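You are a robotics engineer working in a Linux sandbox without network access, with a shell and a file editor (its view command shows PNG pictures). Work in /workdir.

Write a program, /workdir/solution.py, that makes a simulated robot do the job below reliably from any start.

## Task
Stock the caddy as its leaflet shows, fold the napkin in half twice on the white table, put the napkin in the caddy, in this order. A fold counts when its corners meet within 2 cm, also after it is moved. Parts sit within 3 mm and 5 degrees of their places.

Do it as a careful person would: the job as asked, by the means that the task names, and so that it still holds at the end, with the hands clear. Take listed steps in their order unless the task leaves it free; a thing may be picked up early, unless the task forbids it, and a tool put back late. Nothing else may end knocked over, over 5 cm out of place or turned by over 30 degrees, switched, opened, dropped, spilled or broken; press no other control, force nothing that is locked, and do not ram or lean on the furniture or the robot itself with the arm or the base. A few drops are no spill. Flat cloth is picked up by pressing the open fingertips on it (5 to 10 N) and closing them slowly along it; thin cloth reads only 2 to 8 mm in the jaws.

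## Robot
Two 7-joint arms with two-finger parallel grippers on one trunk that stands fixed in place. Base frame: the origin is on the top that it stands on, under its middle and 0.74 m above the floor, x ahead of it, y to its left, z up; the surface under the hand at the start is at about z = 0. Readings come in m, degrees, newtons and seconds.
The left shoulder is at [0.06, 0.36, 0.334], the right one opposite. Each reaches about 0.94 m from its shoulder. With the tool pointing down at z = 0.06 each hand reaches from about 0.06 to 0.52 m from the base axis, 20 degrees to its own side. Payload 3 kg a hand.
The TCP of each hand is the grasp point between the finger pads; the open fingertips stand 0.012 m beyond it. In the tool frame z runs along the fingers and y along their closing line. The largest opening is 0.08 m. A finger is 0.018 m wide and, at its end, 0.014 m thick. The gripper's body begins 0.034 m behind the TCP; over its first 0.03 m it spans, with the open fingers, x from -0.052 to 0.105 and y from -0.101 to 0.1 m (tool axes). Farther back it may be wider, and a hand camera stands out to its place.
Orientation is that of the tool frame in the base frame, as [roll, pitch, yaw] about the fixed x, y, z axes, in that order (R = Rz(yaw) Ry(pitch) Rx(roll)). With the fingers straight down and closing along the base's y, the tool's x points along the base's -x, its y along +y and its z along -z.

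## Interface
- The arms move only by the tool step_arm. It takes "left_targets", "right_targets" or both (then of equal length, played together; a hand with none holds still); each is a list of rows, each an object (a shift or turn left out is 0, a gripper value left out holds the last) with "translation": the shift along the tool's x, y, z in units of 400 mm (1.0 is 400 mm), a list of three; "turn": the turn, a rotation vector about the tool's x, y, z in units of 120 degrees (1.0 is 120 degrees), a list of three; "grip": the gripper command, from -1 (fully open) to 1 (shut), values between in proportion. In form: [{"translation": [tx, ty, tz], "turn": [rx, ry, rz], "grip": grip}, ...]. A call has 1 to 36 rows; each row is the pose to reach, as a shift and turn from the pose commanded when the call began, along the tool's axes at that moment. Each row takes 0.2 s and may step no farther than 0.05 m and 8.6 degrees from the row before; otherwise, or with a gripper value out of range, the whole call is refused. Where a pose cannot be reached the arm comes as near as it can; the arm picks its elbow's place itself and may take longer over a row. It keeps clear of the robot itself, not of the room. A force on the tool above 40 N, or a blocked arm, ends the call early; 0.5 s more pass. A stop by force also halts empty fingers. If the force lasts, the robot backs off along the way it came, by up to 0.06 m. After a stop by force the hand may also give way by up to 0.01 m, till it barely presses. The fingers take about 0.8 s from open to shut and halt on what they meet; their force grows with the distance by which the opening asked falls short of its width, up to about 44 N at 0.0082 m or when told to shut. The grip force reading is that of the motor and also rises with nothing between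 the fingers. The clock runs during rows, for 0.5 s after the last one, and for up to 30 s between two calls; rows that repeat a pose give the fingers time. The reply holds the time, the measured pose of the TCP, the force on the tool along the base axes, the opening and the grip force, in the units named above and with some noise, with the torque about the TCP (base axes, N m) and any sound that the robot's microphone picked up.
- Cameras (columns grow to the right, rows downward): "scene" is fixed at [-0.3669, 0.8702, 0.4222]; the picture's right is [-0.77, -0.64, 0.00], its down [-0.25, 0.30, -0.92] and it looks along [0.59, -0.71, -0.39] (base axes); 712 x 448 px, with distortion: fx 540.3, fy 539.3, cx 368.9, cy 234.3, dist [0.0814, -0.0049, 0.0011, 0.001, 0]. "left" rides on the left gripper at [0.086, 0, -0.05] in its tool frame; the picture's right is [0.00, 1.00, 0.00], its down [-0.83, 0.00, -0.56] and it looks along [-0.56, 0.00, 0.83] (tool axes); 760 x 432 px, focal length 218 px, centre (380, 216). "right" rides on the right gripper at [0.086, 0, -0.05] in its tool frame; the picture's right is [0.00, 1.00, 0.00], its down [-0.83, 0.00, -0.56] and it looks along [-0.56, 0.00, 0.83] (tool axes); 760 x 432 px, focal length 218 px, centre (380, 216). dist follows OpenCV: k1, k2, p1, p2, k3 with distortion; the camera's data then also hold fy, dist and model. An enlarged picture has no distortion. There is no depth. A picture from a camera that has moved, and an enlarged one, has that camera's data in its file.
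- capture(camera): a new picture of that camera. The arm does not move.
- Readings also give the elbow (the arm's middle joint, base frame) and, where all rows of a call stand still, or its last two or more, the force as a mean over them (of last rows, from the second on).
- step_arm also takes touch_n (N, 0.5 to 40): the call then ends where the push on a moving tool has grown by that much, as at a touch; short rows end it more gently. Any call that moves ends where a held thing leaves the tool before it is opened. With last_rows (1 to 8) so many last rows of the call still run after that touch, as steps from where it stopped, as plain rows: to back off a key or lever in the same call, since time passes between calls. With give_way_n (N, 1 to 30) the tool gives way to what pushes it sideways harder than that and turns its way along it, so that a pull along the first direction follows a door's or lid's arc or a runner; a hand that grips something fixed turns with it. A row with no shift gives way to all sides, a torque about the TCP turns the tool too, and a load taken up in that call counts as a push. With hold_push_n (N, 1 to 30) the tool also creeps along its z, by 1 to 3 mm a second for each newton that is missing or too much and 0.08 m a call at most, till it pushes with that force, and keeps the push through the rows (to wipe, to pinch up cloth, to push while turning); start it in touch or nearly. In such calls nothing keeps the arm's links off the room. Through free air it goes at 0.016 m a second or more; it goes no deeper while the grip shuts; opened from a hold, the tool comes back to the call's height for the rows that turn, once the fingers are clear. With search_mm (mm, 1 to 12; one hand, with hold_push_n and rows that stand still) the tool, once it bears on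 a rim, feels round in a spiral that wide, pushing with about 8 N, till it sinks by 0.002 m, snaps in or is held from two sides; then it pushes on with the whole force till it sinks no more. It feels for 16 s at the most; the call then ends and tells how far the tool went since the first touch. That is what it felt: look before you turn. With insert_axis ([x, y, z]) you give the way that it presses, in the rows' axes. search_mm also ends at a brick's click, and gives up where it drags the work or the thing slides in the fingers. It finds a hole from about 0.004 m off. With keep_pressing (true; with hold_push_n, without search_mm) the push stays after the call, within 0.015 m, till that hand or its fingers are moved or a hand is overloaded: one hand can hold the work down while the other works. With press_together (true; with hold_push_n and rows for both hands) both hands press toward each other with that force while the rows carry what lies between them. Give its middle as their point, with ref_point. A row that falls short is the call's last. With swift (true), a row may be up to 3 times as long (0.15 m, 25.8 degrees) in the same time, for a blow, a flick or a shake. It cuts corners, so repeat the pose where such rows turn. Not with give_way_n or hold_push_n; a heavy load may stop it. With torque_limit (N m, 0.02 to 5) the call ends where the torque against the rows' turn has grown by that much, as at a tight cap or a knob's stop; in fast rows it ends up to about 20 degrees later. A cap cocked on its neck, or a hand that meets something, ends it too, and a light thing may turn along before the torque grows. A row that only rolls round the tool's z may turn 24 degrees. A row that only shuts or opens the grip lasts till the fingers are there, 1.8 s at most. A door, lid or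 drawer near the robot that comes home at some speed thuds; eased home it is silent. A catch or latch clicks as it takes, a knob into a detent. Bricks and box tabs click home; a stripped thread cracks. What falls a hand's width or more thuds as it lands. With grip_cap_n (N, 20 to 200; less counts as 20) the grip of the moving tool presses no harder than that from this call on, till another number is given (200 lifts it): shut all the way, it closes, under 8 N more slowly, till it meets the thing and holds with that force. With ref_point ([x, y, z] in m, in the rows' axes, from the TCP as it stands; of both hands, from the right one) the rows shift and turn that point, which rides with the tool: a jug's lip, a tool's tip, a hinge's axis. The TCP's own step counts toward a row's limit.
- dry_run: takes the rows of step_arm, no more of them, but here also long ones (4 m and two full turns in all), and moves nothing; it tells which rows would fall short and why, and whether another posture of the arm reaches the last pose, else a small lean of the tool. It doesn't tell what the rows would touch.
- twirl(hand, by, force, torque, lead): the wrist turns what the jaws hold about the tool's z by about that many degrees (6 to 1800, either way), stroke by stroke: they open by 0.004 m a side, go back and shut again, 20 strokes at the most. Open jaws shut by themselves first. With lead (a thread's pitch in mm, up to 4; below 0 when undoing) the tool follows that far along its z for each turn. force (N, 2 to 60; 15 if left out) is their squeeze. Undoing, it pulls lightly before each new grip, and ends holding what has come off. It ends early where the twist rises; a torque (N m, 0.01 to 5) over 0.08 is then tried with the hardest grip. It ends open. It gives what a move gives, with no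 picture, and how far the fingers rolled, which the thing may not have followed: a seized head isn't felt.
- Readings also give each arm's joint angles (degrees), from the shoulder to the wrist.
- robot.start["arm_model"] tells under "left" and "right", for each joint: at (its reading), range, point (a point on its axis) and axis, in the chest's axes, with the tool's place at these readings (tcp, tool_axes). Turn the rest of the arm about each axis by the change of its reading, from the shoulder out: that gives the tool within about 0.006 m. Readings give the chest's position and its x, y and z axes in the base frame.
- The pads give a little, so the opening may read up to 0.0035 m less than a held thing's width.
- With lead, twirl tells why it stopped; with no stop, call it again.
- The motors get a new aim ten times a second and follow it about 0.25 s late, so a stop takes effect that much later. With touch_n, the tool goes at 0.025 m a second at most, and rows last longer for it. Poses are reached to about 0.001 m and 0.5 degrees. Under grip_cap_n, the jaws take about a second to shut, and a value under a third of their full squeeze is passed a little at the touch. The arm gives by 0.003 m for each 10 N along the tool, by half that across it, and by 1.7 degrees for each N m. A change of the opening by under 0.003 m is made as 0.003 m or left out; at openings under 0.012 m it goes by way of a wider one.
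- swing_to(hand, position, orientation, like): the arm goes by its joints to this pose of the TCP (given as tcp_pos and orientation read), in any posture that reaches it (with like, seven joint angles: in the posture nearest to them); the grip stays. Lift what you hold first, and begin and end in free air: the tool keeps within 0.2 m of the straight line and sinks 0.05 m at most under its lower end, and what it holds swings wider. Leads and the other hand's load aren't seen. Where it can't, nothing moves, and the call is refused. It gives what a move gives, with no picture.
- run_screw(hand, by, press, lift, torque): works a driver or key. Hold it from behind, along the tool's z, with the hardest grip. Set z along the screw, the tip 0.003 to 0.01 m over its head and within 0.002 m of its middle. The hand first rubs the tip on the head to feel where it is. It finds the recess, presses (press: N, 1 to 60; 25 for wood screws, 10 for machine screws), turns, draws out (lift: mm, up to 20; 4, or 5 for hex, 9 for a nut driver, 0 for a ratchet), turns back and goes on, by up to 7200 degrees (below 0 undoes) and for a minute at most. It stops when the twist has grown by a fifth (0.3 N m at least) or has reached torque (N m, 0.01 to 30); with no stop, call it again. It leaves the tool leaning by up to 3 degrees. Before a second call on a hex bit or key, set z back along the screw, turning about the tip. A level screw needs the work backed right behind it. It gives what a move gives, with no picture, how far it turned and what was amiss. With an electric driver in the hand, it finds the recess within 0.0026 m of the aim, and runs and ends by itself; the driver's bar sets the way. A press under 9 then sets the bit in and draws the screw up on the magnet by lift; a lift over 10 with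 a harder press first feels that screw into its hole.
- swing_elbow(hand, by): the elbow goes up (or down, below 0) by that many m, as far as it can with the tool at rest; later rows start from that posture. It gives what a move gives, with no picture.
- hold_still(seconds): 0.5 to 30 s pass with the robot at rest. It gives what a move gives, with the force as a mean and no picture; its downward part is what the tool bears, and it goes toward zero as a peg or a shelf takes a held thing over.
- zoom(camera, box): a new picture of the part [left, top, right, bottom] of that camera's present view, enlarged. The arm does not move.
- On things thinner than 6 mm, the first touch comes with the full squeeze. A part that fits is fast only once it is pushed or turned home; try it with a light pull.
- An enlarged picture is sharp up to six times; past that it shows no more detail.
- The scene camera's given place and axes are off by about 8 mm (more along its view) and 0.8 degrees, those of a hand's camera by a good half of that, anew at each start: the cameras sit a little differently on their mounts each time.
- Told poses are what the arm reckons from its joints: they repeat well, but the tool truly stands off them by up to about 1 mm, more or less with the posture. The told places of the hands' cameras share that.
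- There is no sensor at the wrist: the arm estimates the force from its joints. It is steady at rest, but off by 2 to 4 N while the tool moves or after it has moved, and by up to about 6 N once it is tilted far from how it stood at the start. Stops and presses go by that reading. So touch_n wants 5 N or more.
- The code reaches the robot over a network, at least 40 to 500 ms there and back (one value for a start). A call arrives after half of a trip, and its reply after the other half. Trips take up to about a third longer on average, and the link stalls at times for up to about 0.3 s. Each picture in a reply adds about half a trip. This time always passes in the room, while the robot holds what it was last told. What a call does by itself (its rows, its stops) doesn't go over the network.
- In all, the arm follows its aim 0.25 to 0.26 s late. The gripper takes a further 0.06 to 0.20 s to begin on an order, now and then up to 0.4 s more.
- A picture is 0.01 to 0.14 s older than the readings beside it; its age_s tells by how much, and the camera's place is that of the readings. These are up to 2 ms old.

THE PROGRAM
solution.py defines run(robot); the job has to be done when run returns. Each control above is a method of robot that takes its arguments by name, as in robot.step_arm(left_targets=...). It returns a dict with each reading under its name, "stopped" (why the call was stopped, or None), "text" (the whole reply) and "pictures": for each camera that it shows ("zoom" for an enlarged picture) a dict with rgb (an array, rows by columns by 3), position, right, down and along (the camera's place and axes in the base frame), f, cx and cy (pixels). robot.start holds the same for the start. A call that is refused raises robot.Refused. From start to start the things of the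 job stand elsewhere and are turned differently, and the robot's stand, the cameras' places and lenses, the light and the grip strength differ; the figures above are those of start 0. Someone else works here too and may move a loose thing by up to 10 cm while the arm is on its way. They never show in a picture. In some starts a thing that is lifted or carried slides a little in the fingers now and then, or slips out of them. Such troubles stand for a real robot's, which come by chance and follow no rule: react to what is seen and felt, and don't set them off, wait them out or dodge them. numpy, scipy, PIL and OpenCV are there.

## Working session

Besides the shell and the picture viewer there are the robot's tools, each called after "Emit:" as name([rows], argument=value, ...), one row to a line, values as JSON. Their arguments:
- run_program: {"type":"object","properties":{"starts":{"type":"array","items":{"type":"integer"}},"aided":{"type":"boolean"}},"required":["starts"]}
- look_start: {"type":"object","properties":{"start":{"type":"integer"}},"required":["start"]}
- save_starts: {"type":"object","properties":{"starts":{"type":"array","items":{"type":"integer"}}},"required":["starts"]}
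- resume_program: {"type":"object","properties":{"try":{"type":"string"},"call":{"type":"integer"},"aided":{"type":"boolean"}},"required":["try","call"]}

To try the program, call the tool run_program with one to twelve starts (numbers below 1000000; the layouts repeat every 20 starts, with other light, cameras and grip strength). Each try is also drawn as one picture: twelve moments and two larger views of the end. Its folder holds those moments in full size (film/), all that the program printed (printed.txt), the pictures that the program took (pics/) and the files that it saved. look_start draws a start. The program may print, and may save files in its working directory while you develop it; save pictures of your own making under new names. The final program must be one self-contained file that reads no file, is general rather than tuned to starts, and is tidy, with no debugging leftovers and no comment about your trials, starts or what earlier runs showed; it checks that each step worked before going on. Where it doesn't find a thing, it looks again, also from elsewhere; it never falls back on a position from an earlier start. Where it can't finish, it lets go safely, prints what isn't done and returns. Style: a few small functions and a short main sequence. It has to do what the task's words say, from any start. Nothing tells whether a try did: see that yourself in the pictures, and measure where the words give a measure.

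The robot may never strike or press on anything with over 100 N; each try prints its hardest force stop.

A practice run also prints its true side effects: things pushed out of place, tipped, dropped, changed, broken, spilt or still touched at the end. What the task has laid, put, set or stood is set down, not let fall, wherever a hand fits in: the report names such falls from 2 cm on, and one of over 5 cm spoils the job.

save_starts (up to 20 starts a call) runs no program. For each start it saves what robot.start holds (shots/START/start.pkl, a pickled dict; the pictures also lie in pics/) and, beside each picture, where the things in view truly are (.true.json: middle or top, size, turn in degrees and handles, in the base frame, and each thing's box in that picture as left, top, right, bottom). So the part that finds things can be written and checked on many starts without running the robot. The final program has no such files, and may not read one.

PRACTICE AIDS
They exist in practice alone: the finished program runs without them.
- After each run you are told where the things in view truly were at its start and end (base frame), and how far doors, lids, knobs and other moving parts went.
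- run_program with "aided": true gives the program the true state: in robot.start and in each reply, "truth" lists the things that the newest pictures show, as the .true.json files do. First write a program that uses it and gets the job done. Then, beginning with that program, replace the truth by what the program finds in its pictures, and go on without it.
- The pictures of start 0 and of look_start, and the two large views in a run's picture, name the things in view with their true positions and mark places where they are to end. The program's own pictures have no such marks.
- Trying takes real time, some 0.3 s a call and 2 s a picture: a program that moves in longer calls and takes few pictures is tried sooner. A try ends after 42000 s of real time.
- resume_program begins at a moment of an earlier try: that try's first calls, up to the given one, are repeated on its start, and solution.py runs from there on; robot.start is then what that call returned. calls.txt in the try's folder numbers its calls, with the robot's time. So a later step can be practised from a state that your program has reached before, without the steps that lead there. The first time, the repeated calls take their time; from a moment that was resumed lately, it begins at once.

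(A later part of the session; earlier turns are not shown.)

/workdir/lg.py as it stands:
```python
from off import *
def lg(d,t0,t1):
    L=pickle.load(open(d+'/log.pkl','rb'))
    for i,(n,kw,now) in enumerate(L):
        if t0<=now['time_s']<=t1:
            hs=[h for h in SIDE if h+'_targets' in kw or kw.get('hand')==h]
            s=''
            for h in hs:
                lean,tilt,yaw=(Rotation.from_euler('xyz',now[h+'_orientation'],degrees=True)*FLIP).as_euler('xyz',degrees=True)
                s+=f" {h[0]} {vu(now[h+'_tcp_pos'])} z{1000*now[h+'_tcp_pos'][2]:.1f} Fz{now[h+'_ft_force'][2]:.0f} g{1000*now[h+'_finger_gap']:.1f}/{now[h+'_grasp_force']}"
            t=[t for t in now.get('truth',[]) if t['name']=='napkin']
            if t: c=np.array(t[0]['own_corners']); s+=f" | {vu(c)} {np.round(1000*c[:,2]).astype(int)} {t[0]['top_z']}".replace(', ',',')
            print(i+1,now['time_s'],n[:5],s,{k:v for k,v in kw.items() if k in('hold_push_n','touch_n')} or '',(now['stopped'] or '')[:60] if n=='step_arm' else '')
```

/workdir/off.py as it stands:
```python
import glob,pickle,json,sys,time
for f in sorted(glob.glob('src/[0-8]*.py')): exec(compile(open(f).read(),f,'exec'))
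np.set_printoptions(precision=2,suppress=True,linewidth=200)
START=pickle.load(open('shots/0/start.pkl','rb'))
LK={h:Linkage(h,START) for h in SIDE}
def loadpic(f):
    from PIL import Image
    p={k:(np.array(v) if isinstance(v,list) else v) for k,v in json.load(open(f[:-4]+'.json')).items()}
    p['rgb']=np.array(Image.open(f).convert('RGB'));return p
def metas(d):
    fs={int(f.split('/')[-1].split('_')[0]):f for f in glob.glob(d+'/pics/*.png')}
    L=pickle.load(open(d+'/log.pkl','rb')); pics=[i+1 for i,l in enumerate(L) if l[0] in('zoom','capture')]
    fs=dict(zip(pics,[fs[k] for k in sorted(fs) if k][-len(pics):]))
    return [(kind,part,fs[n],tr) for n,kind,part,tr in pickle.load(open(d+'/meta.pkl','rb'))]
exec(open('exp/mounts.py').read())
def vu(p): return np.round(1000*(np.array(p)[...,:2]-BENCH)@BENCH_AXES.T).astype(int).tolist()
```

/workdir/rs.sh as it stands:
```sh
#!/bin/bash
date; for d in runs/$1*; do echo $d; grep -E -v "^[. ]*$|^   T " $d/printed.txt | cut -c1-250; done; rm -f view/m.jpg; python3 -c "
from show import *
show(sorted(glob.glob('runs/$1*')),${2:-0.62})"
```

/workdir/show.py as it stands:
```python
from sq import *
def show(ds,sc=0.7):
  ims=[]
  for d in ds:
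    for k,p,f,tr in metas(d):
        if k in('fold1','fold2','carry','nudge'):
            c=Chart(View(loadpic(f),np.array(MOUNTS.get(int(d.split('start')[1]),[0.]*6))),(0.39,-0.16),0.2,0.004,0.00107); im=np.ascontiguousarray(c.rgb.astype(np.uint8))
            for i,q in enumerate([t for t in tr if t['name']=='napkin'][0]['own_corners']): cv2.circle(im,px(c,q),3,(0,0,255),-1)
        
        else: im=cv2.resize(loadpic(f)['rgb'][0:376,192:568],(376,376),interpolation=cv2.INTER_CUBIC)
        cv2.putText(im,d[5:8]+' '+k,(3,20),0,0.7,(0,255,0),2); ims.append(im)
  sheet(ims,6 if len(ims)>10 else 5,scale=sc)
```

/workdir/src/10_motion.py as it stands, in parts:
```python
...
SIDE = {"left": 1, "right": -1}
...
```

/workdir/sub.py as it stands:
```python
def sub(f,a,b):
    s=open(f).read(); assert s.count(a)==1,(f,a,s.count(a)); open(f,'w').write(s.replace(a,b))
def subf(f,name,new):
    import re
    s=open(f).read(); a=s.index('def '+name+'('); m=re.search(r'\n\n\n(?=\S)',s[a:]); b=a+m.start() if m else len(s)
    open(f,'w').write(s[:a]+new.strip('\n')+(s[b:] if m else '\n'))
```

```bash
cd /workdir && ./rs.sh 042 0.85
```

```text
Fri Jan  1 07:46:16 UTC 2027
runs/042_start1
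   shape [164, 335, 165, 338] [1, 2, 9, 1] 7 dg -8
start [[75, -188], [76, 141], [70, 150], [74, -180]] [2 3 1 1] 0.017 0.0801 0.0801 171.3 
stroke [[75, -172], [74, 124], [68, 134], [73, -165]] [2 3 1 1] 0.029 0.0456 0.06 185.5 
open [[75, -172], [75, 125], [68, 134], [73, -164]] [2 3 1 1] 0.029 0.0801 0.06 187.2 
stroke [[73, -155], [73, 106], [66, 114], [72, -147]] [2 3 1 1] 0.035 0.0414 0.06 192.7 
open [[73, -155], [73, 106], [66, 114], [72, -147]] [2 3 1 1] 0.037 0.0798 0.06 194.5 
down [[74, -156], [73, 106], [66, 114], [72, -147]] [2 3 1 1] 0.036 0.06 0.06 201.0 
shut [[77, -138], [62, 110], [59, 119], [74, -135]] [2 3 1 1] 0.041 0.0036 0.009 213.8 
hang [[90, 7], [70, 10], [61, -4], [85, 5]] [63 57 34 65] 0.219 0.0036 0.0042 216.5 
   GAPS 2 {'01': 47, '02': 66, '03': 21, '12': 19, '13': 25, '23': 44}
end [[86, -32], [61, 9], [52, 26], [74, -13]] [1 4 1 1] 0.027 0.0801 0.0801 233.1 
   shape [165, 201, 182, 162] [10, 5, 25, 1] 17 dg 8
real 476.5008182525635 07:45:42
```

View /workdir/view/m.jpg

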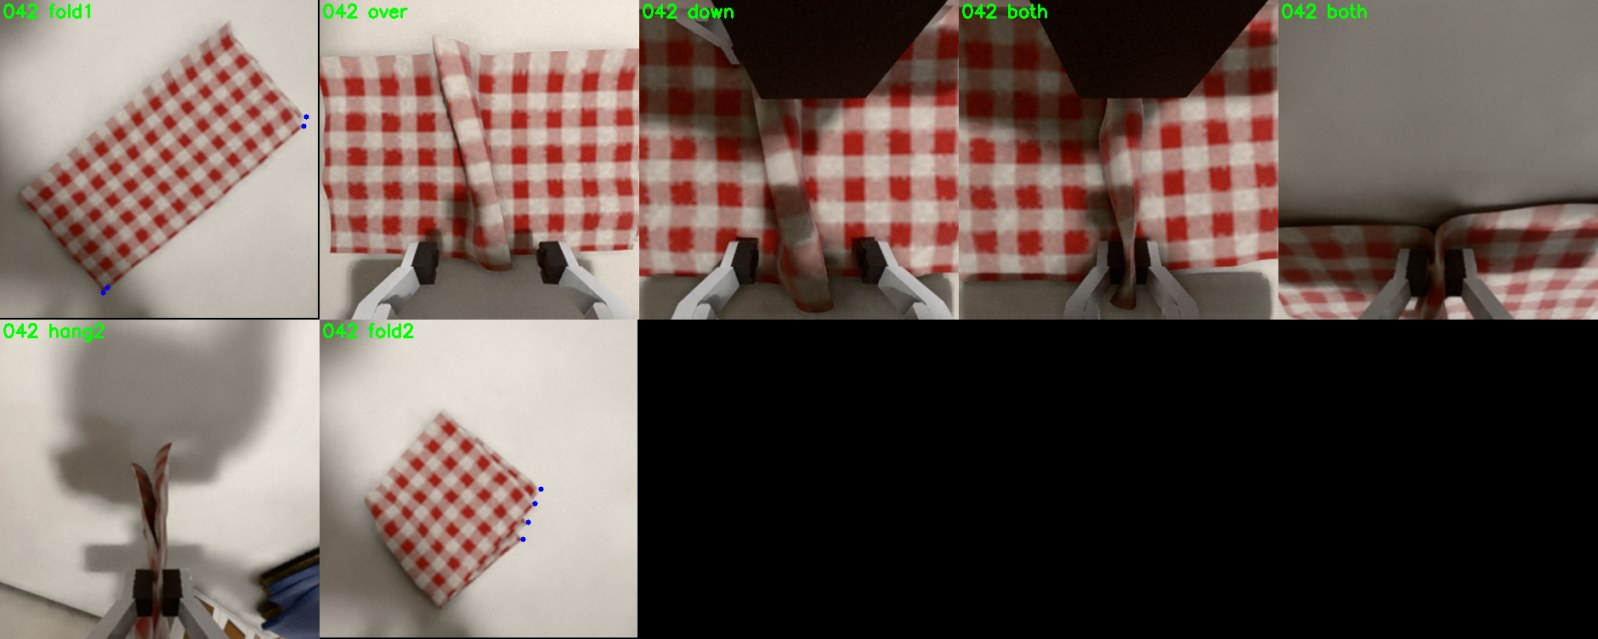

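```bash
cd /workdir && python3 - <<'EOF'
from sub import *
sub('lg.py',"            print(i+1","            t=[t for t in now.get('truth',[]) if t['name']=='napkin']\n            if t: c=np.array(t[0]['own_corners']); s+=f\" | {vu(c)} {np.round(1000*c[:,2]).astype(int)} {t[0]['top_z']}\".replace(', ',',')\n            print(i+1")
sub('lg.py'," y{yaw:.0f} t{tilt:.0f} F{np.round(now[h+'_ft_force']).astype(int)}"," Fz{now[h+'_ft_force'][2]:.0f}")
from lg import *
lg('runs/042_start1',200,230); print(); 
L=pickle.load(open('runs/035_start5/meta.pkl','rb')); n=[m[0] for m in L if m[1]=='hang2'][0]; t=pickle.load(open('runs/035_start5/log.pkl','rb'))[n-1][2]['time_s']
lg('runs/035_start5',t-3,t+12)
EOF
```

```text
15 201.0 step_  l [59, -20] z21.1 Fz-1 g60.0/0.0 r [-65, -20] z18.9 Fz-1 g60.0/0.1 | [[74,-156],[73,106],[66,114],[72,-147]] [2 3 1 1] 0.036  
16 201.0 captu  | [[74,-156],[73,106],[66,114],[72,-147]] [2 3 1 1] 0.036  
17 213.8 step_  l [59, -20] z21.6 Fz0 g3.6/9.2 r [-65, -20] z20.3 Fz2 g9.0/22.1 | [[77,-138],[62,110],[59,119],[74,-135]] [2 3 1 1] 0.041  
18 213.8 captu  | [[77,-138],[62,110],[59,119],[74,-135]] [2 3 1 1] 0.041  
19 213.8 captu  | [[77,-138],[62,110],[59,119],[74,-135]] [2 3 1 1] 0.041  
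20 216.5 step_  l [72, 6] z200.3 Fz-1 g3.6/9.0 r [-54, 6] z197.5 Fz0 g4.2/24.1 | [[91,4],[70,12],[60,0],[86,2]] [63 57 33 65] 0.219  
21 216.5 captu  | [[90,7],[70,10],[61,-4],[85,5]] [63 57 34 65] 0.219  
22 218.8 step_  l [70, 119] z199.9 Fz-2 g3.6/8.7 r [-53, 120] z195.9 Fz-0 g4.2/23.6 | [[89,122],[70,128],[61,116],[85,120]] [63 56 32 65] 0.219  
23 223.1 step_  l [69, -115] z26.0 Fz1 g3.6/9.0 r [-55, -115] z22.9 Fz4 g4.2/24.1 | [[88,-28],[62,10],[52,27],[75,-10]] [1 3 1 1] 0.046  
24 224.7 step_  l [69, -165] z45.5 Fz0 g40.5/0.1 r [-56, -166] z42.4 Fz-1 g40.2/0.1 | [[86,-32],[61,9],[52,26],[74,-13]] [1 4 1 1] 0.027  
25 226.0 step_  l [76, -164] z150.0 Fz-2 g80.1/0.1 r [-50, -165] z149.6 Fz0 g80.1/0.0 | [[86,-32],[61,9],[52,26],[74,-13]] [1 4 1 1] 0.027  
26 228.4 step_  l [75, -6] z180.5 Fz-1 g80.1/0.1 | [[86,-32],[61,9],[52,26],[74,-13]] [1 4 1 1] 0.027  

89 209.7 step_  r [-67, -29] z18.0 Fz2 g5.0/4.2 | [[91,-177],[86,116],[91,121],[93,-158]] [1 1 1 5] 0.021  
90 209.7 captu  | [[91,-177],[86,116],[91,121],[93,-158]] [1 1 1 5] 0.021  
91 212.0 step_  l [59, 11] z198.7 Fz-1 g2.3/39.8 r [-66, 10] z197.1 Fz0 g1.6/40.4 | [[99,-5],[85,-2],[96,34],[89,-20]] [32 38 40 52] 0.199  
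92 212.0 captu  | [[99,-8],[84,-4],[97,23],[86,-30]] [33 39 41 54] 0.199  
93 215.7 step_  l [59, -91] z25.6 Fz0 g2.3/40.2 r [-63, -91] z24.5 Fz12 g1.6/40.2 | [[84,56],[72,56],[83,60],[55,-4]] [ 1  1 12  3] 0.03  
94 215.7 captu  | [[84,56],[72,56],[83,60],[55,-4]] [ 1  1 11  3] 0.03  
95 217.7 step_  l [59, -141] z45.2 Fz-1 g40.3/0.1 r [-63, -141] z41.6 Fz2 g39.8/0.0 | [[83,56],[70,56],[85,56],[55,-4]] [1 1 8 2] 0.025  
96 219.1 step_  l [73, -140] z150.5 Fz-1 g79.9/0.0 r [-50, -140] z150.2 Fz-0 g79.7/0.1 | [[83,56],[70,56],[85,56],[55,-4]] [1 1 8 2] 0.025  
97 221.0 step_  l [72, 20] z180.8 Fz0 g79.9/0.1 | [[83,56],[70,56],[85,56],[55,-4]] [1 1 8 2] 0.025  
98 223.3 swing  l [139, 243] z249.8 Fz-1 g79.9/0.0 | [[83,56],[70,56],[85,56],[55,-4]] [1 1 8 2] 0.025  
```

```bash
cd /workdir; python3 - <<'EOF'
from lg import *
for d in sorted(glob.glob('runs/038*')+glob.glob('runs/04[12]*')+glob.glob('runs/035_start5')):
    L=pickle.load(open(d+'/log.pkl','rb')); out=[]
    for i,(n,kw,now) in enumerate(L):
        for h in SIDE:
            r=kw.get(h+'_targets')
            if r and r[-1].get('grip')==1 and 1<len(r) and 'hold_push_n' not in kw and i+3<len(L):
                out.append(f"{h[0]}{len(r)}:{now['time_s']-L[i-1][2]['time_s']:.1f}s {1000*L[i-1][2][h+'_finger_gap']:.1f}>{1000*now[h+'_finger_gap']:.1f}/{now[h+'_grasp_force']:.0f}>{1000*L[i+3][2][h+'_finger_gap']:.1f}/{L[i+3][2][h+'_grasp_force']:.0f}")
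    print(d,' '.join(out[:16]))
L=pickle.load(open('runs/042_start1/log.pkl','rb')); print(L[16][2]['text'][-500:])
EOF
```

```text
runs/035_start5 l4:2.1s 11.7>2.0/37>2.0/37 r4:2.0s 12.4>2.2/40>2.2/40 l4:2.2s 11.9>2.0/40>2.0/40 r4:2.2s 11.9>1.4/40>1.4/40 l4:3.4s 12.1>2.0/40>2.0/41 r4:3.4s 11.3>2.0/40>2.0/40 l4:2.1s 11.9>2.0/39>2.0/40 r4:2.1s 11.9>2.0/40>2.0/40 l4:2.3s 11.5>2.3/40>2.3/40 r6:7.1s 49.0>5.0/4>1.6/40 r4:2.2s 12.8>2.3/40>2.3/40
runs/038_start1 l4:2.0s 12.3>2.1/24>2.1/24 r4:1.8s 14.1>3.0/23>40.2/0 r4:1.9s 12.9>2.1/24>2.1/24 l4:2.1s 11.7>2.1/24>2.1/24 r4:2.1s 11.1>2.4/18>2.4/18 l4:2.0s 12.6>2.1/24>2.1/24 r4:2.0s 12.6>2.1/24>2.1/23 l4:2.0s 12.6>2.1/24>2.1/24 r4:2.0s 12.3>2.1/24>2.1/24 r4:6.4s 11.4>4.8/5>48.9/0 l4:6.5s 12.6>4.5/2>4.5/2 r6:2.9s 48.9>2.1/22>1.8/22 l4:2.0s 11.7>2.4/24>2.4/24 l4:2.0s 12.0>2.1/24>2.1/24 r4:1.9s 11.4>2.4/24>2.1/24 l4:2.0s 12.0>2.1/24>2.1/24
runs/038_start12 l4:1.9s 12.8>1.9/25>1.9/25 r4:2.2s 12.9>2.0/22>2.0/22 l4:1.9s 12.1>2.0/24>2.0/25 r4:1.9s 12.6>2.0/25>2.0/26 l4:2.1s 11.9>2.0/24>2.0/25 r4:2.1s 12.8>2.0/24>2.0/23 l4:2.1s 11.7>2.0/25>2.0/25 r4:2.1s 12.2>2.0/25>2.0/25 r4:2.2s 12.9>2.0/25>49.0/0 l4:1.8s 11.7>2.0/25>2.0/25 r6:2.6s 49.0>2.6/25>2.6/25 l4:1.7s 11.7>2.4/25>2.2/25 r4:1.8s 12.1>2.4/25>2.4/25 l4:1.9s 12.4>2.0/25>2.0/25 r4:1.8s 12.6>2.0/25>2.0/25 l4:1.9s 12.8>3.6/25>3.6/25
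runs/038_start13 l4:2.2s 11.3>2.0/45>2.0/45 r4:2.3s 12.5>2.1/45>2.0/44 l4:2.6s 11.5>2.0/44>2.0/45 r4:2.6s 12.2>2.0/45>2.0/45 l4:2.4s 12.5>2.1/36>2.1/36 r4:2.4s 12.3>2.0/37>2.0/37 l4:3.0s 11.6>1.8/45>2.0/45 r4:3.0s 12.5>2.0/43>2.0/43 l4:2.5s 11.6>2.0/46>2.0/45 r4:2.5s 12.0>2.0/44>2.0/45 r4:2.3s 11.8>2.2/45>49.3/0 l4:2.0s 12.2>1.8/45>1.8/45 r6:7.2s 49.3>2.5/42>2.5/42 l4:2.2s 12.0>1.5/40>1.5/40 r4:2.0s 11.8>2.0/45>2.0/45 l4:2.1s 11.2>2.0/45>2.0/45
runs/038_start14 
runs/038_start5 l4:2.6s 11.9>2.0/36>2.0/35 r4:2.0s 12.2>2.0/40>2.0/40 l4:2.1s 11.7>2.0/40>2.0/39 r4:2.0s 12.1>1.6/40>1.6/40 l4:1.8s 12.1>2.2/40>2.2/40 l4:1.9s 12.2>2.9/40>2.5/40 l4:6.7s 12.1>3.1/6>3.1/6 l4:1.9s 12.4>2.0/40>2.0/40 l4:2.1s 12.1>2.7/40>2.5/40
runs/038_start9 l4:2.2s 12.5>1.8/42>1.8/42 r4:1.7s 11.7>2.0/42>2.0/42 l4:2.0s 12.1>2.0/42>2.0/42
runs/041_start1 l8:13.2s 60.0>12.6/22>12.6/22 r8:13.2s 60.0>12.3/23>12.3/23
runs/042_start1 l8:12.8s 60.0>3.6/9>3.6/9 r8:12.8s 60.0>9.0/22>4.2/24
0.192, 0.0203]
right_orientation: [179.7, 0.0, -140.4]
right_ft_force: [-0.6, 1.6, 1.9]
right_torque: [-0.08, -0.13, -0.05]
right_finger_gap: 0.009
right_grasp_force: 22.1
right_joint angles: [28.1, 16.6, 0.2, 164.9, -8.3, -1.5, -3.1]
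right_elbow: [0.209, -0.28, 0.613]
left joints allow a turn about the tool's z of: [320.0, -70.0]
right joints allow a turn about the tool's z of: [180.0, -250.0]
chest position: [0.0, -0.0001, 0.3339]
chest axes: [[1.0, 0.0, 0.0], [0.0, 1.0, 0.0], [0.0, 0.0, 1.0]]
```

```bash
cd /workdir && ls src exp && wc -l src/*.py && cat src/10_motion.py
```

```text
exp:
cl.py
dev.py
e12.py
e14.py
e15.py
e16.py
e17.py
e18.py
e19.py
e20.py
e21.py
e22.py
f2.py
fold.py
mounts.py
old
v.py

src:
10_motion.py
20_sight.py
30_parts.py
35_partsight.py
40_stock.py
50_clothsight.py
60_cloth.py
  219 src/10_motion.py
   79 src/20_sight.py
   52 src/30_parts.py
  106 src/35_partsight.py
  157 src/40_stock.py
   74 src/50_clothsight.py
  309 src/60_cloth.py
  996 total
"""Stocks the table caddy as its leaflet shows, folds the napkin in half twice and lays it in the caddy."""
from collections import namedtuple
from contextlib import suppress
from itertools import product

import cv2
import numpy as np
from scipy import ndimage
from scipy.optimize import least_squares
from scipy.spatial.transform import Rotation

SIDE = {"left": 1, "right": -1}
UP = np.array([0.0, 0.0, 1.0])
WIDEST = 0.08
FLIP = Rotation.from_euler("y", 180, degrees=True)


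class Trouble(Exception):
    """A step did not work."""


def at(spot, z):
    return np.array([spot[0], spot[1], z], float)


def towards(degrees):
    angle = np.radians(degrees)
    return np.stack([np.cos(angle), np.sin(angle)], -1)


def heading(vector):
    return np.degrees(np.arctan2(vector[1], vector[0]))


def length(vector):
    return np.linalg.norm(vector, axis=-1)


def wrapped(degrees, middle=0.0, period=360.0):
    return (degrees - middle + period / 2) % period - period / 2 + middle


# ---------------------------------------------------------------- arms

class Pose(namedtuple("Pose", "x y z yaw tilt lean", defaults=(0.0, 0.0))):
    """Fingers down. Yaw 0 has the camera on the robot's side, tilt raises the camera, lean tips the hand sideways."""

    @property
    def place(self):
        return np.array(self[:3])

    @property
    def spot(self):
        return np.array(self[:2])

    @property
    def turn(self):
        return Rotation.from_euler("xyz", [self.lean, self.tilt, self.yaw], degrees=True) * FLIP

    def height(self, z):
        return self._replace(z=z)

    def shifted(self, across=(0.0, 0.0), up=0.0):
        return self._replace(x=self.x + across[0], y=self.y + across[1], z=self.z + up)

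    def leaning(self, bearing, angle):
        """The same place and yaw, with the wrist tipped by that angle towards the bearing."""
        tilt, lean = angle * towards(self.yaw - bearing)
        return self._replace(tilt=tilt, lean=lean)


class Linkage:
    """One arm's kinematics, to tell beforehand what posture a move leads to."""

    def __init__(self, hand, start):
        self.side = SIDE[hand]
        self.model = {key: np.array(value) for key, value in start["arm_model"][hand].items()}
        self.chest = np.array(start["chest position"]), np.array(start["chest axes"]).T
        self.shoulder = (self.chest[0] + self.chest[1] @ self.model["point"][0])[:2]

    def forward(self, joints):
        model, (shift, turn), axes, points = self.model, self.chest, [], []
        spins = Rotation.from_rotvec(model["axis"] * (joints - model["at"])[:, None], degrees=True).as_matrix()
        for axis, point, spin in zip(model["axis"], model["point"], spins):
            axes.append(turn @ axis)
            points.append(turn @ point + shift)
            shift, turn = shift + turn @ (point - spin @ point), turn @ spin
        return turn @ model["tcp"] + shift, turn @ model["tool_axes"].T, np.array(axes), np.array(points)

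    def solve(self, joints, pose, rounds=3):
        joints, place, turn = np.array(joints, float), pose.place, pose.turn.as_matrix()
        for _ in range(rounds):
            tcp, tool, axes, points = self.forward(joints)
            miss = np.r_[place - tcp, Rotation.from_matrix(turn @ tool.T).as_rotvec()]
            slope = np.vstack([np.cross(axes, tcp - points).T, axes.T])
            step = np.degrees(slope.T @ np.linalg.solve(slope @ slope.T + 1e-5 * np.eye(6), miss))
            joints += step / max(1.0, np.abs(step).max() / 20)
        return joints

    def middle_yaw(self, spot):
        return heading(spot - self.shoulder) + self.side * self.model["range"][6].mean()

    def unwound(self, pose):
        """The same pose with its yaw counted the way round that the wrist can turn."""
        return pose._replace(yaw=wrapped(pose.yaw, self.middle_yaw(pose.spot)))

    def easy_posture(self, pose):
        """Joint angles for a pose with the elbow straight up."""
        pose, bearing = self.unwound(pose), heading(pose.spot - self.shoulder)
        joints = np.array([-self.side * bearing, 10, 0, 120, 0, 50, self.side * (pose.yaw - bearing)])
        for _ in range(4):
            joints[0], joints[2] = joints[0] + joints[2] / 2, joints[2] / 2
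            joints = self.solve(joints, pose, 5)
        return joints

    def follows(self, joints, poses, spare=0.5):
        """Whether the arm gets through the poses with its joints off their ends and its elbow tucked in."""
        low, high = self.model["range"].T
        for pose in poses:
            joints = self.solve(joints, pose)
            tcp, _, _, points = self.forward(joints)
            if (length(tcp - pose.place) > 0.003 or min(*(joints - low), *(high - joints)) < spare
                    or self.side * (points[3][1] - self.shoulder[1]) > 0.17):
                return False
        return True


def between(routes, speed=0.2, ease=1):
    """Cuts routes of equally many poses, one for each hand, into rows. Changes of pace take ease rows."""
    routes = np.array(routes, float).swapaxes(0, 1)
    rows = [routes[0]] * (ease - 1)
    for first, last in zip(routes, routes[1:]):
        step = last - first
        count = int(max(length(step[:, :3]).max() / (0.2 * speed), length(step[:, 3:]).max() / 7.5)) + 1
        rows += [first + step * (row + 1) / count for row in range(count)]
    rows += [routes[-1]] * (ease - 1)
    rows = [np.mean(rows[row:row + ease], 0) for row in range(len(rows) - ease + 1)]
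    return [[Pose(*pose) for pose in track] for track in np.swapaxes(rows, 0, 1)]


class Arms:
    """The robot's controls in base coordinates, with its newest readings."""

    def __init__(self, robot):
        self.robot = robot
        self.now = dict(robot.start)
        self.links = {hand: Linkage(hand, robot.start) for hand in SIDE}
        self.mount = np.zeros(6)
        self.failed_spots = []

    def call(self, name, **arguments):
        try:
            reply = getattr(self.robot, name)(**arguments)
        except self.robot.Refused as refusal:
            raise Trouble(f"{name} was refused: {refusal}") from None
        self.now.update(reply)
        return reply

    def pose(self, hand):
        turn = Rotation.from_euler("xyz", self.now[hand + "_orientation"], degrees=True)
        lean, tilt, yaw = (turn * FLIP).as_euler("xyz", degrees=True)
        return self.links[hand].unwound(Pose(*self.now[hand + "_tcp_pos"], yaw, tilt, lean))

    def gap(self, hand):
        return self.now[hand + "_finger_gap"]

    def rows(self, hand, poses, gaps):
        here = self.pose(hand)
        back = here.turn.inv()
        rows = [{"translation": (back.apply(pose.place - here.place) / 0.4).tolist(),
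                 "turn": ((back * pose.turn).as_rotvec(degrees=True) / 120).tolist()} for pose in poses]
        for row, gap in zip(rows, gaps):
            row["grip"] = float(np.clip(1 - 2 * gap / WIDEST, -1, 1))
        return rows

    def travel(self, routes, speed=0.2, ease=1, gap=None, **options):
        """Takes the hands together through their poses on straight lines."""
        if not routes:
            return None
        lines = [[self.pose(hand), *map(self.links[hand].unwound, route)] for hand, route in routes.items()]
        tracks = dict(zip(routes, between(lines, speed, ease)))
        for hand, track in tracks.items():
            if not self.links[hand].follows(self.now[hand + "_joint angles"], track):
                raise Trouble(f"the {hand} arm cannot make a move safely")
        for first in range(0, len(track), 36):
            reply = self.call("step_arm", **options, **{
                hand + "_targets": self.rows(hand, track[first:first + 36], [] if gap is None else [gap])
                for hand, track in tracks.items()})
            if "out of reach" in reply["text"] or reply["stopped"] and "touch_n" not in options:
                raise Trouble(f"a move ended early: {reply['stopped'] or 'out of reach'}")
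            if reply["stopped"]:
                break
        return reply

    def move(self, hand, *route, **options):
        return self.travel({hand: route}, **options)

    def settle(self, hand, *route, **options):
        """A move that takes out what the arm falls short by at its end."""
        if len(route) > 1 or length(self.pose(hand).place - route[0].place) > 0.002:
            self.move(hand, *route, **options)
        for _ in range(2):
            if length(self.pose(hand).spot - route[-1].spot) > 0.0004:
                self.move(hand, route[-1])

    def swing(self, hand, pose):
        """Goes through free air by the joints, which also brings the elbow back up."""
        self.call("swing_to", hand=hand, position=pose.place.tolist(),
                  orientation=pose.turn.as_euler("xyz", degrees=True).tolist(),
                  like=self.links[hand].easy_posture(pose).tolist())
        if length(self.pose(hand).place - pose.place) > 0.01:
            raise Trouble(f"the {hand} arm did not get where it was sent")

    def grip(self, hands, gaps, shifts=0.0, rises=0.0, **options):
        """Works the jaws, a row for each gap, with a small move of the hand to go with each."""
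        moves = list(zip(np.broadcast_to(shifts, (len(gaps), 2)), np.broadcast_to(rises, len(gaps))))
        return self.call("step_arm", **options, **{
            hand + "_targets": self.rows(hand, [self.pose(hand).shifted(*move) for move in moves], gaps)
            for hand in hands})
```

```bash
cd /workdir && cat src/60_cloth.py
```

```text
# ---------------------------------------------------------------- handling the napkin

# The part of the table that both hands reach, the heading along which they draw the cloth side by side,
# and the bounds that they keep to while they work on it.
BENCH, AHEAD = np.array([0.38, -0.135]), 40
BOUNDS = np.float32([(0.12, -0.2), (0.3, -0.4), (0.78, -0.4), (0.78, -0.06), (0.54, -0.045), (0.54, 0.165), (0.12, 0.165)])
BENCH_AXES = towards(np.array([AHEAD, AHEAD + 90]))
ASIDE = {"left": Pose(0.33, 0.14, 0.25, -45), "right": Pose(0.5, -0.5, 0.24, 0)}
OVERVIEW = Pose(0.51, -0.21, 0.29, 0, 30)
SKIM, PLEAT, HANG = 0.019, 0.049, 0.145
OPEN_HAND = hand_points(WIDEST)


def bench(ahead, left):
    return BENCH + (ahead, left) @ BENCH_AXES


def see_napkin(arms):
    arms.swing("right", OVERVIEW)
    return Napkin(Chart(look(arms, BENCH, 0.28, 0), BENCH, 0.3, 0.002))


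def eased(arms, hand, grasp):
    """Near its own shoulder an arm cannot press lightly, so the wrist is tipped away from it as far as needed."""
    outward = grasp.spot - arms.links[hand].shoulder
    tilt = 280 * max(0.42 - length(outward), 0) / np.cos(np.radians(grasp.yaw - heading(outward)))
    return grasp._replace(tilt=tilt)


def workable(arms, hand, grasp):
    """Whether the hand has room for a pinch, at a spot where none has just failed."""
    links = arms.links[hand]
    spots = (grasp.place + grasp.turn.apply(OPEN_HAND))[:, :2]
    return (-14 < grasp.tilt < 35 and length(grasp.spot - links.shoulder) < 0.76
            and abs(wrapped(grasp.yaw - links.middle_yaw(grasp.spot))) < 155
            and all(length(grasp.spot - spot) > 0.05 for spot in arms.failed_spots[-4:])
            and all(cv2.pointPolygonTest(BOUNDS, spot, False) > 0 for spot in spots))


def first_workable(arms, hand, napkin, grasps):
    grasps = (eased(arms, hand, grasp) for grasp in grasps if napkin.bears(grasp))
    return next((grasp for grasp in grasps if workable(arms, hand, grasp)), None)


def check_hold(arms, hands):
    if not all(0.0011 < arms.gap(hand) < 0.02 for hand in hands):
        raise Trouble("the napkin is not between the fingers")


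def shut(arms, hands):
    """Cloth that gives way between the jaws can end their closing early."""
    for _ in range(3):
        if arms.now["stopped"]:
            arms.grip(hands, [0])
    check_hold(arms, hands)


def pinch(arms, grasps, push=8, pinning=(0.0, 0.0)):
    """The pressed fingertips gather a pleat, then ease off and shut on it. The pinning finger stays put."""
    if None in grasps.values():
        raise Trouble("the napkin cannot be pinched where it lies")
    arms.failed_spots += [grasp.spot for grasp in grasps.values()]
    for hand, grasp in grasps.items():
        arms.swing(hand, grasp.height(0.13))
    arms.travel({hand: [grasp.height(0.045)] for hand, grasp in grasps.items()}, gap=PLEAT)
    arms.travel({hand: [grasp.height(SKIM + abs(grasp.tilt) / 10000)] for hand, grasp in grasps.items()})
    gaps, down = [PLEAT] * 5, grasp.turn.inv().apply(-UP).tolist()
    for _ in range(3):
        gaps += [*np.linspace(gaps[-1], 0.013, int((gaps[-1] - 0.013) / 0.0034) + 1)[1:]]
        shifts = np.outer(gaps[0] - np.array(gaps), pinning) / 2
        stopped = arms.grip(grasps, gaps, shifts, hold_push_n=push, insert_axis=down)["stopped"]
        if stopped and "left the tool" not in stopped:
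            raise Trouble(f"a pinch ended early: {stopped}")
        gaps = [max(map(arms.gap, grasps))]
        if gaps[0] < 0.022:
            break
    arms.grip(grasps, [gaps[0], gaps[0], gaps[0] / 2, 0], rises=0.0015 + 0.0003 * push * (not stopped))
    shut(arms, grasps)
    print('   pinch',*[(h,vu(g.spot),round(g.yaw),round(g.tilt),arms.gap(h)) for h,g in grasps.items()],round(arms.now['time_s']),(arms.now['stopped'] or '')[:70]) #DEBUG
    arms.failed_spots.clear()


def lift(arms, poses):
    arms.travel({hand: [arms.pose(hand).shifted(up=0.06), pose] for hand, pose in poses.items()}, speed=0.16, ease=3)


def trail(arms, ends, bearing, steps, **options):
    """Moves the cloth along the bearing by steps that are given as distances behind and above the ends."""
    arms.travel({hand: [end.shifted(-back * towards(bearing), up) for back, up in steps]
                 for hand, end in ends.items()}, **options)
    check_hold(arms, ends)


def lay_halves(arms, ends, bearing):
    """Lays down cloth that hangs in two halves. A calm, shallow landing keeps their hems from tucking under."""
    trail(arms, ends, bearing, [(HANG + 0.09, HANG + 0.03)], speed=0.14, ease=3)
    landing = [(HANG + 0.08, HANG + 0.01), (HANG - 0.03, HANG - 0.03), (0.02, 0.012), (0, 0)]
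    trail(arms, ends, bearing, landing, speed=0.11, ease=3)
    lay_over(arms, SIDE, bearing, 0.05)
    let_go(arms)


def span(arms):
    return length(arms.pose("left").place - arms.pose("right").place)


def abreast(arms, middle, z, bearing, apart):
    """Where both hands get when they move as one, to face the bearing on either side of a spot."""
    turn = wrapped(bearing + 90 - heading(arms.pose("left").spot - arms.pose("right").spot))
    return {hand: Pose(*(middle + side * apart / 2 * towards(bearing + 90)), z, arms.pose(hand).yaw + turn)
            for hand, side in SIDE.items()}


def lay_taut(arms, z):
    """Pulls the cloth taut between the hands, swings its lower edge out and draws it towards the robot."""
    aloft = bench(0.085, -0.01), 0.35, AHEAD
    lift(arms, abreast(arms, *aloft, max(span(arms) - 0.015, 0.2)))
    check_hold(arms, SIDE)
    arms.travel({hand: [pose] for hand, pose in abreast(arms, *aloft, 0.44).items()}, speed=0.02, touch_n=7)
    print('   taut %.3f'%span(arms),[round(float(arms.now[h+'_ft_force'][:2]@BENCH_AXES[1])) for h in SIDE]) #DEBUG
    apart = span(arms) - 0.007
    slant = np.interp(apart, (0.305, 0.335), (0, 1))
    bearing, hang = AHEAD + 18 * slant, 0.265 - 0.05 * slant
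    end = bench(0.11 * slant - 0.115, -0.167 - 0.075 * slant) + apart / 2 * towards(bearing + 90)
    landing = [(hang, hang + 0.04), (hang - 0.04, hang - 0.025), (0.02, 0.012), (0, 0)]
    trail(arms, abreast(arms, end, max(z, 0.022 + 0.03 * slant), bearing, apart), bearing + 180, landing, speed=0.18)
    lay_over(arms, SIDE, bearing + 180, 0.035)


def lay_over(arms, hands, bearing, sweep):
    """The jaws open, and the rear finger tips the standing pleat over ahead."""
    shifts = np.outer([0.005, 0.015, 0.025, (0.015 + sweep) / 2, sweep], towards(bearing))
    arms.grip(hands, [0.02, 0.04, 0.04, 0.04, 0.04], shifts, [0, 0, 0.002, 0.008, 0.02])


def let_go(arms):
    """Sets down what the hands hold, raises them and takes the left one out of the picture."""
    holding = [hand for hand in SIDE if arms.gap(hand) < 0.03]
    astray = {hand: arms.pose(hand) for hand in holding if max(arms.pose(hand)[1:3]) > 0.08}
    with suppress(Trouble):
        arms.travel({hand: [pose._replace(y=min(pose.y, 0.05), z=0.06)] for hand, pose in astray.items()}, speed=0.12)
    if holding:
        arms.grip(holding, [0.04], rises=0.004)
    low = {hand: arms.pose(hand) for hand in SIDE if arms.pose(hand).z < 0.12}
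    outward = np.clip(max([0, *((BENCH - pose.spot) @ BENCH_AXES[0] - 0.05 for pose in low.values())]), 0, 0.08)
    arms.travel({hand: [pose.height(0.05)] for hand, pose in low.items() if pose.z < 0.04})
    arms.travel({hand: [pose.shifted(up=0.04), pose.shifted(outward * BENCH_AXES[0]).height(0.15)]
                 for hand, pose in low.items()}, gap=WIDEST)
    if span(arms) < 0.2:
        arms.move("left", arms.pose("left").shifted(0.16 * BENCH_AXES[1], 0.03))
    if length(arms.pose("left").place - ASIDE["left"].place) > 0.01:
        arms.swing("left", ASIDE["left"])


def edge_grasps(hand, edges, score):
    """Pinches that close along the outline, the best first."""
    return [Pose(*(edge.spot + 0.015 * towards(edge.inward)), 0, wrapped(edge.inward, -60 * SIDE[hand], 180))
            for edge in sorted(edges, key=score, reverse=True)]


def draw_out(arms):
    """Lets the cloth hang from the left hand and trails it over the table, its lowest corner last."""
    yaw = AHEAD - 90
    far = Pose(*bench(0.01, -0.165), 0.475, yaw).leaning(AHEAD + 90, 25)
    arms.move("left", arms.pose("left").shifted(up=0.12), far.shifted(0.015 * BENCH_AXES[1]))
    arms.move("left", far, speed=0.01)
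    arms.move("left", Pose(*bench(0.115, 0.22), 0.09, yaw), Pose(*bench(0.135, 0.27), 0.07, yaw - 20), speed=0.14)
    check_hold(arms, ["left"])


def first_hold(arms, napkin, attempt):
    """A corner for the left hand or, every other time, an outlying piece of hem."""
    corners = [Pose(*(tip.spot + 0.04 * towards(tip.inward)), 0, tip.inward)
               for tip in sorted(napkin.tips(), key=lambda tip: -tip.merit) if tip.merit > 0.3 and attempt % 2 == 0]
    hems = edge_grasps("left", napkin.edges(), lambda edge: edge.merit + 2 * length(edge.spot - napkin.middle))
    return first_workable(arms, "left", napkin, corners + hems)


def second_hold(arms, napkin):
    """A piece of hem far from the left hand but short of the farthest corner, so that the halves hang unevenly."""
    held = arms.pose("left").spot
    best = length(napkin.outline - held).max() - 0.055
    far = [edge for edge in napkin.edges() if length(edge.spot - held) > 0.275]
    grasps = edge_grasps("right", far, lambda edge: edge.merit - 3 * max(length(edge.spot - held) - best, 0))
    return first_workable(arms, "right", napkin, grasps)


def shake_out(arms, napkin, attempt):
    """Gets a heaped napkin into both hands, by a single layer at two points far apart."""
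    arms.swing("right", ASIDE["right"])
    pinch(arms, {"left": first_hold(arms, napkin, attempt)})
    draw_out(arms)
    for tries_left in (1, 0):
        pinch(arms, {"right": second_hold(arms, see_napkin(arms))})
        if arms.gap("right") < 0.0027 or not tries_left:
            return
        arms.failed_spots.append(arms.pose("right").spot)
        arms.grip(["right"], [0.04])
        arms.move("right", arms.pose("right").height(0.14))


def side_holds(arms, napkin):
    """A pinch for each hand at the ends of a long straight side that faces away from the robot, if there is one."""
    for right, left in napkin.sides():
        bearing, grasps = heading(left - right), {}
        for hand, end in (("right", right), ("left", left)):
            spots = napkin.nearest(end - SIDE[hand] * np.arange(0.016, 0.12, 0.004)[:, None] * towards(bearing))
            grasps[hand] = first_workable(arms, hand, napkin, [
                Pose(*(spot + 0.034 * towards(bearing + 90)), 0, bearing - 180) for spot in spots])
        if (all(grasps.values()) and abs(wrapped(bearing - AHEAD - 80)) < 40
                and length(grasps["left"].spot - grasps["right"].spot) > 0.205):
            return grasps
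    return None


def shape(napkin, ahead, across, stray):
    """The napkin's corners, if it lies as a rectangle with its sides in those ranges, else None."""
    corners = napkin.frame(AHEAD)
    sides, (least, most) = length(np.roll(corners, -1, 0) - corners), np.transpose([ahead, across] * 2)
    strays = [*length(napkin.nearest(corners) - corners),
              *(abs(cv2.pointPolygonTest(np.float32(corners), spot, True)) for spot in napkin.outline)]
    if (sides>least-0.05).all(): print('   shape',np.round(1000*sides).astype(int).tolist(),np.round(1000*np.array(strays[:4])).astype(int).tolist(),round(1000*max(strays[4:])),'dg',round(1000*float(np.diff(length(corners[:2]-corners[2:]))[0]))) #DEBUG
    return corners if np.all((least < sides) & (sides < most)) and max(strays) < stray else None


def spread(arms):
    """Shakes the napkin out, then smooths it by one hem and by the opposite one till it lies square."""
    smoothed = 0
    for attempt in range(20):
        napkin = see_napkin(arms)
        corners = shape(napkin, (0.278, 0.335), (0.316, 0.342), 0.008 + 0.002 * smoothed)
        if corners is not None and smoothed >= 2:
            return corners
        print('   A%.2f'%(napkin.area/CLOTH**2)) #DEBUG
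        if arms.now['time_s']>GIVE_UP: raise RuntimeError('no spread') #DEBUG
        doubled = smoothed and napkin.area < 0.6 * CLOTH ** 2
        grasps = None if doubled else side_holds(arms, napkin)
        with suppress(Trouble):
            if grasps:
                pinch(arms, grasps)
                lay_taut(arms, 0.022)
                smoothed += 1
            else:
                smoothed = 0
                shake_out(arms, napkin, attempt)
                lay_taut(arms, 0.05)
        let_go(arms)
    raise Trouble("the napkin would not lie open")


def fold_first(arms, corners):
    """Lifted by the middles of two opposite hems, the napkin hangs in halves and is laid down so."""
    grasps = {}
    for hand, near, far in (("right", *corners[:2]), ("left", *corners[:1:-1])):
        along, left = towards(heading(far - near) + np.array([0, 90]))
        grasp = Pose(*(far - CLOTH / 2 * along - SIDE[hand] * 0.014 * left), 0, heading(-left))
        grasps[hand] = eased(arms, hand, grasp)
    pinch(arms, grasps)
    apart = span(arms) + 0.003
    lift(arms, abreast(arms, bench(0.03, -0.025), HANG + 0.05, AHEAD, apart))
    shot(arms,'hang1') #DEBUG
    lay_halves(arms, abreast(arms, bench(-0.072, -0.022), 0.022, AHEAD, apart), AHEAD + 180)


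def fold_second(arms, corners):
    """A pleat is raised across the middle, from the first crease and from the hems, and both hands lift it."""
    bearing = heading(corners[2:].sum(0) - corners[:2].sum(0)) - 90
    along, left = towards(bearing + np.array([0, 90]))
    hem = Pose(*(corners[1:3].mean(0) - 0.02 * along), 0, bearing, 33)
    crease = Pose(*(hem.spot - 0.124 * along), 0.0175, bearing)
    pinch(arms, {"right": eased(arms, "right", crease)})
    arms.grip(["right"], [0.03], rises=0.004)
    arms.move("right", arms.pose("right").height(0.07), crease.shifted(-0.2 * left, 0.15), gap=PLEAT)
    pinch(arms, {"left": hem}, 14)
    shot(arms,'pinch2','left') #DEBUG
    over = crease.shifted(-0.016 * along, 0.028)
    arms.move("right", over.shifted(-0.08 * left, 0.015), over, crease.shifted(-0.012 * along, 0.012))
    arms.move("right", crease, speed=0.08)
    arms.grip(["right"], np.linspace(0.04, 0, 6))
    print('   R',arms.gap('right')); shot(arms,'both','left') #DEBUG
    shut(arms, SIDE)
    ends = {"left": Pose(*bench(0.07, -0.115), 0.025, AHEAD, 33), "right": Pose(*bench(-0.054, -0.115), 0.022, AHEAD)}
    lift(arms, {hand: end.shifted(0.12 * left, HANG + 0.03) for hand, end in ends.items()})
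    shot(arms,'hang2') #DEBUG
    lay_halves(arms, ends, AHEAD - 90)


def stow(arms, corners, caddy):
    """Takes the folded napkin by its second crease and draws it low over the caddy's rim into the tray."""
    yaw = heading(corners[1] - corners[0])
    inward = towards(yaw + 90)
    grasp = Pose(*(corners[:2].mean(0) + 0.01 * inward), 0, yaw, 20)
    pinch(arms, {"right": grasp}, pinning=inward)
    shot(arms,'pinch3') #DEBUG
    gate = Pose(*caddy.spot(TRAY_MIDDLE + (-0.015, 0.17)), 0.062, caddy.angle - 18, 20)
    inside = Pose(*caddy.spot(TRAY_MIDDLE + (0, -0.01)), 0.062, caddy.angle, 20, -8)
    end = Pose(*caddy.spot(TRAY_MIDDLE + (0, -0.04)), 0.035, caddy.angle, 20, -14)
    arms.move("right", grasp.height(0.03), gate, speed=0.07)
    shot(arms,'gate') #DEBUG
    if DRY: arms.move('right',gate.height(0.04)); lay_over(arms,['right'],-90,0.035); return let_go(arms) #DEBUG
    arms.move("right", inside, speed=0.07)
    shot(arms,'inside') #DEBUG
    arms.move("right", end, speed=0.07)
    shot(arms,'end') #DEBUG
    check_hold(arms, ["right"])
    lay_over(arms, ["right"], caddy.angle - 90, 0.025)
    arms.move("right", arms.pose("right").shifted(up=0.05), end.height(0.2))
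```

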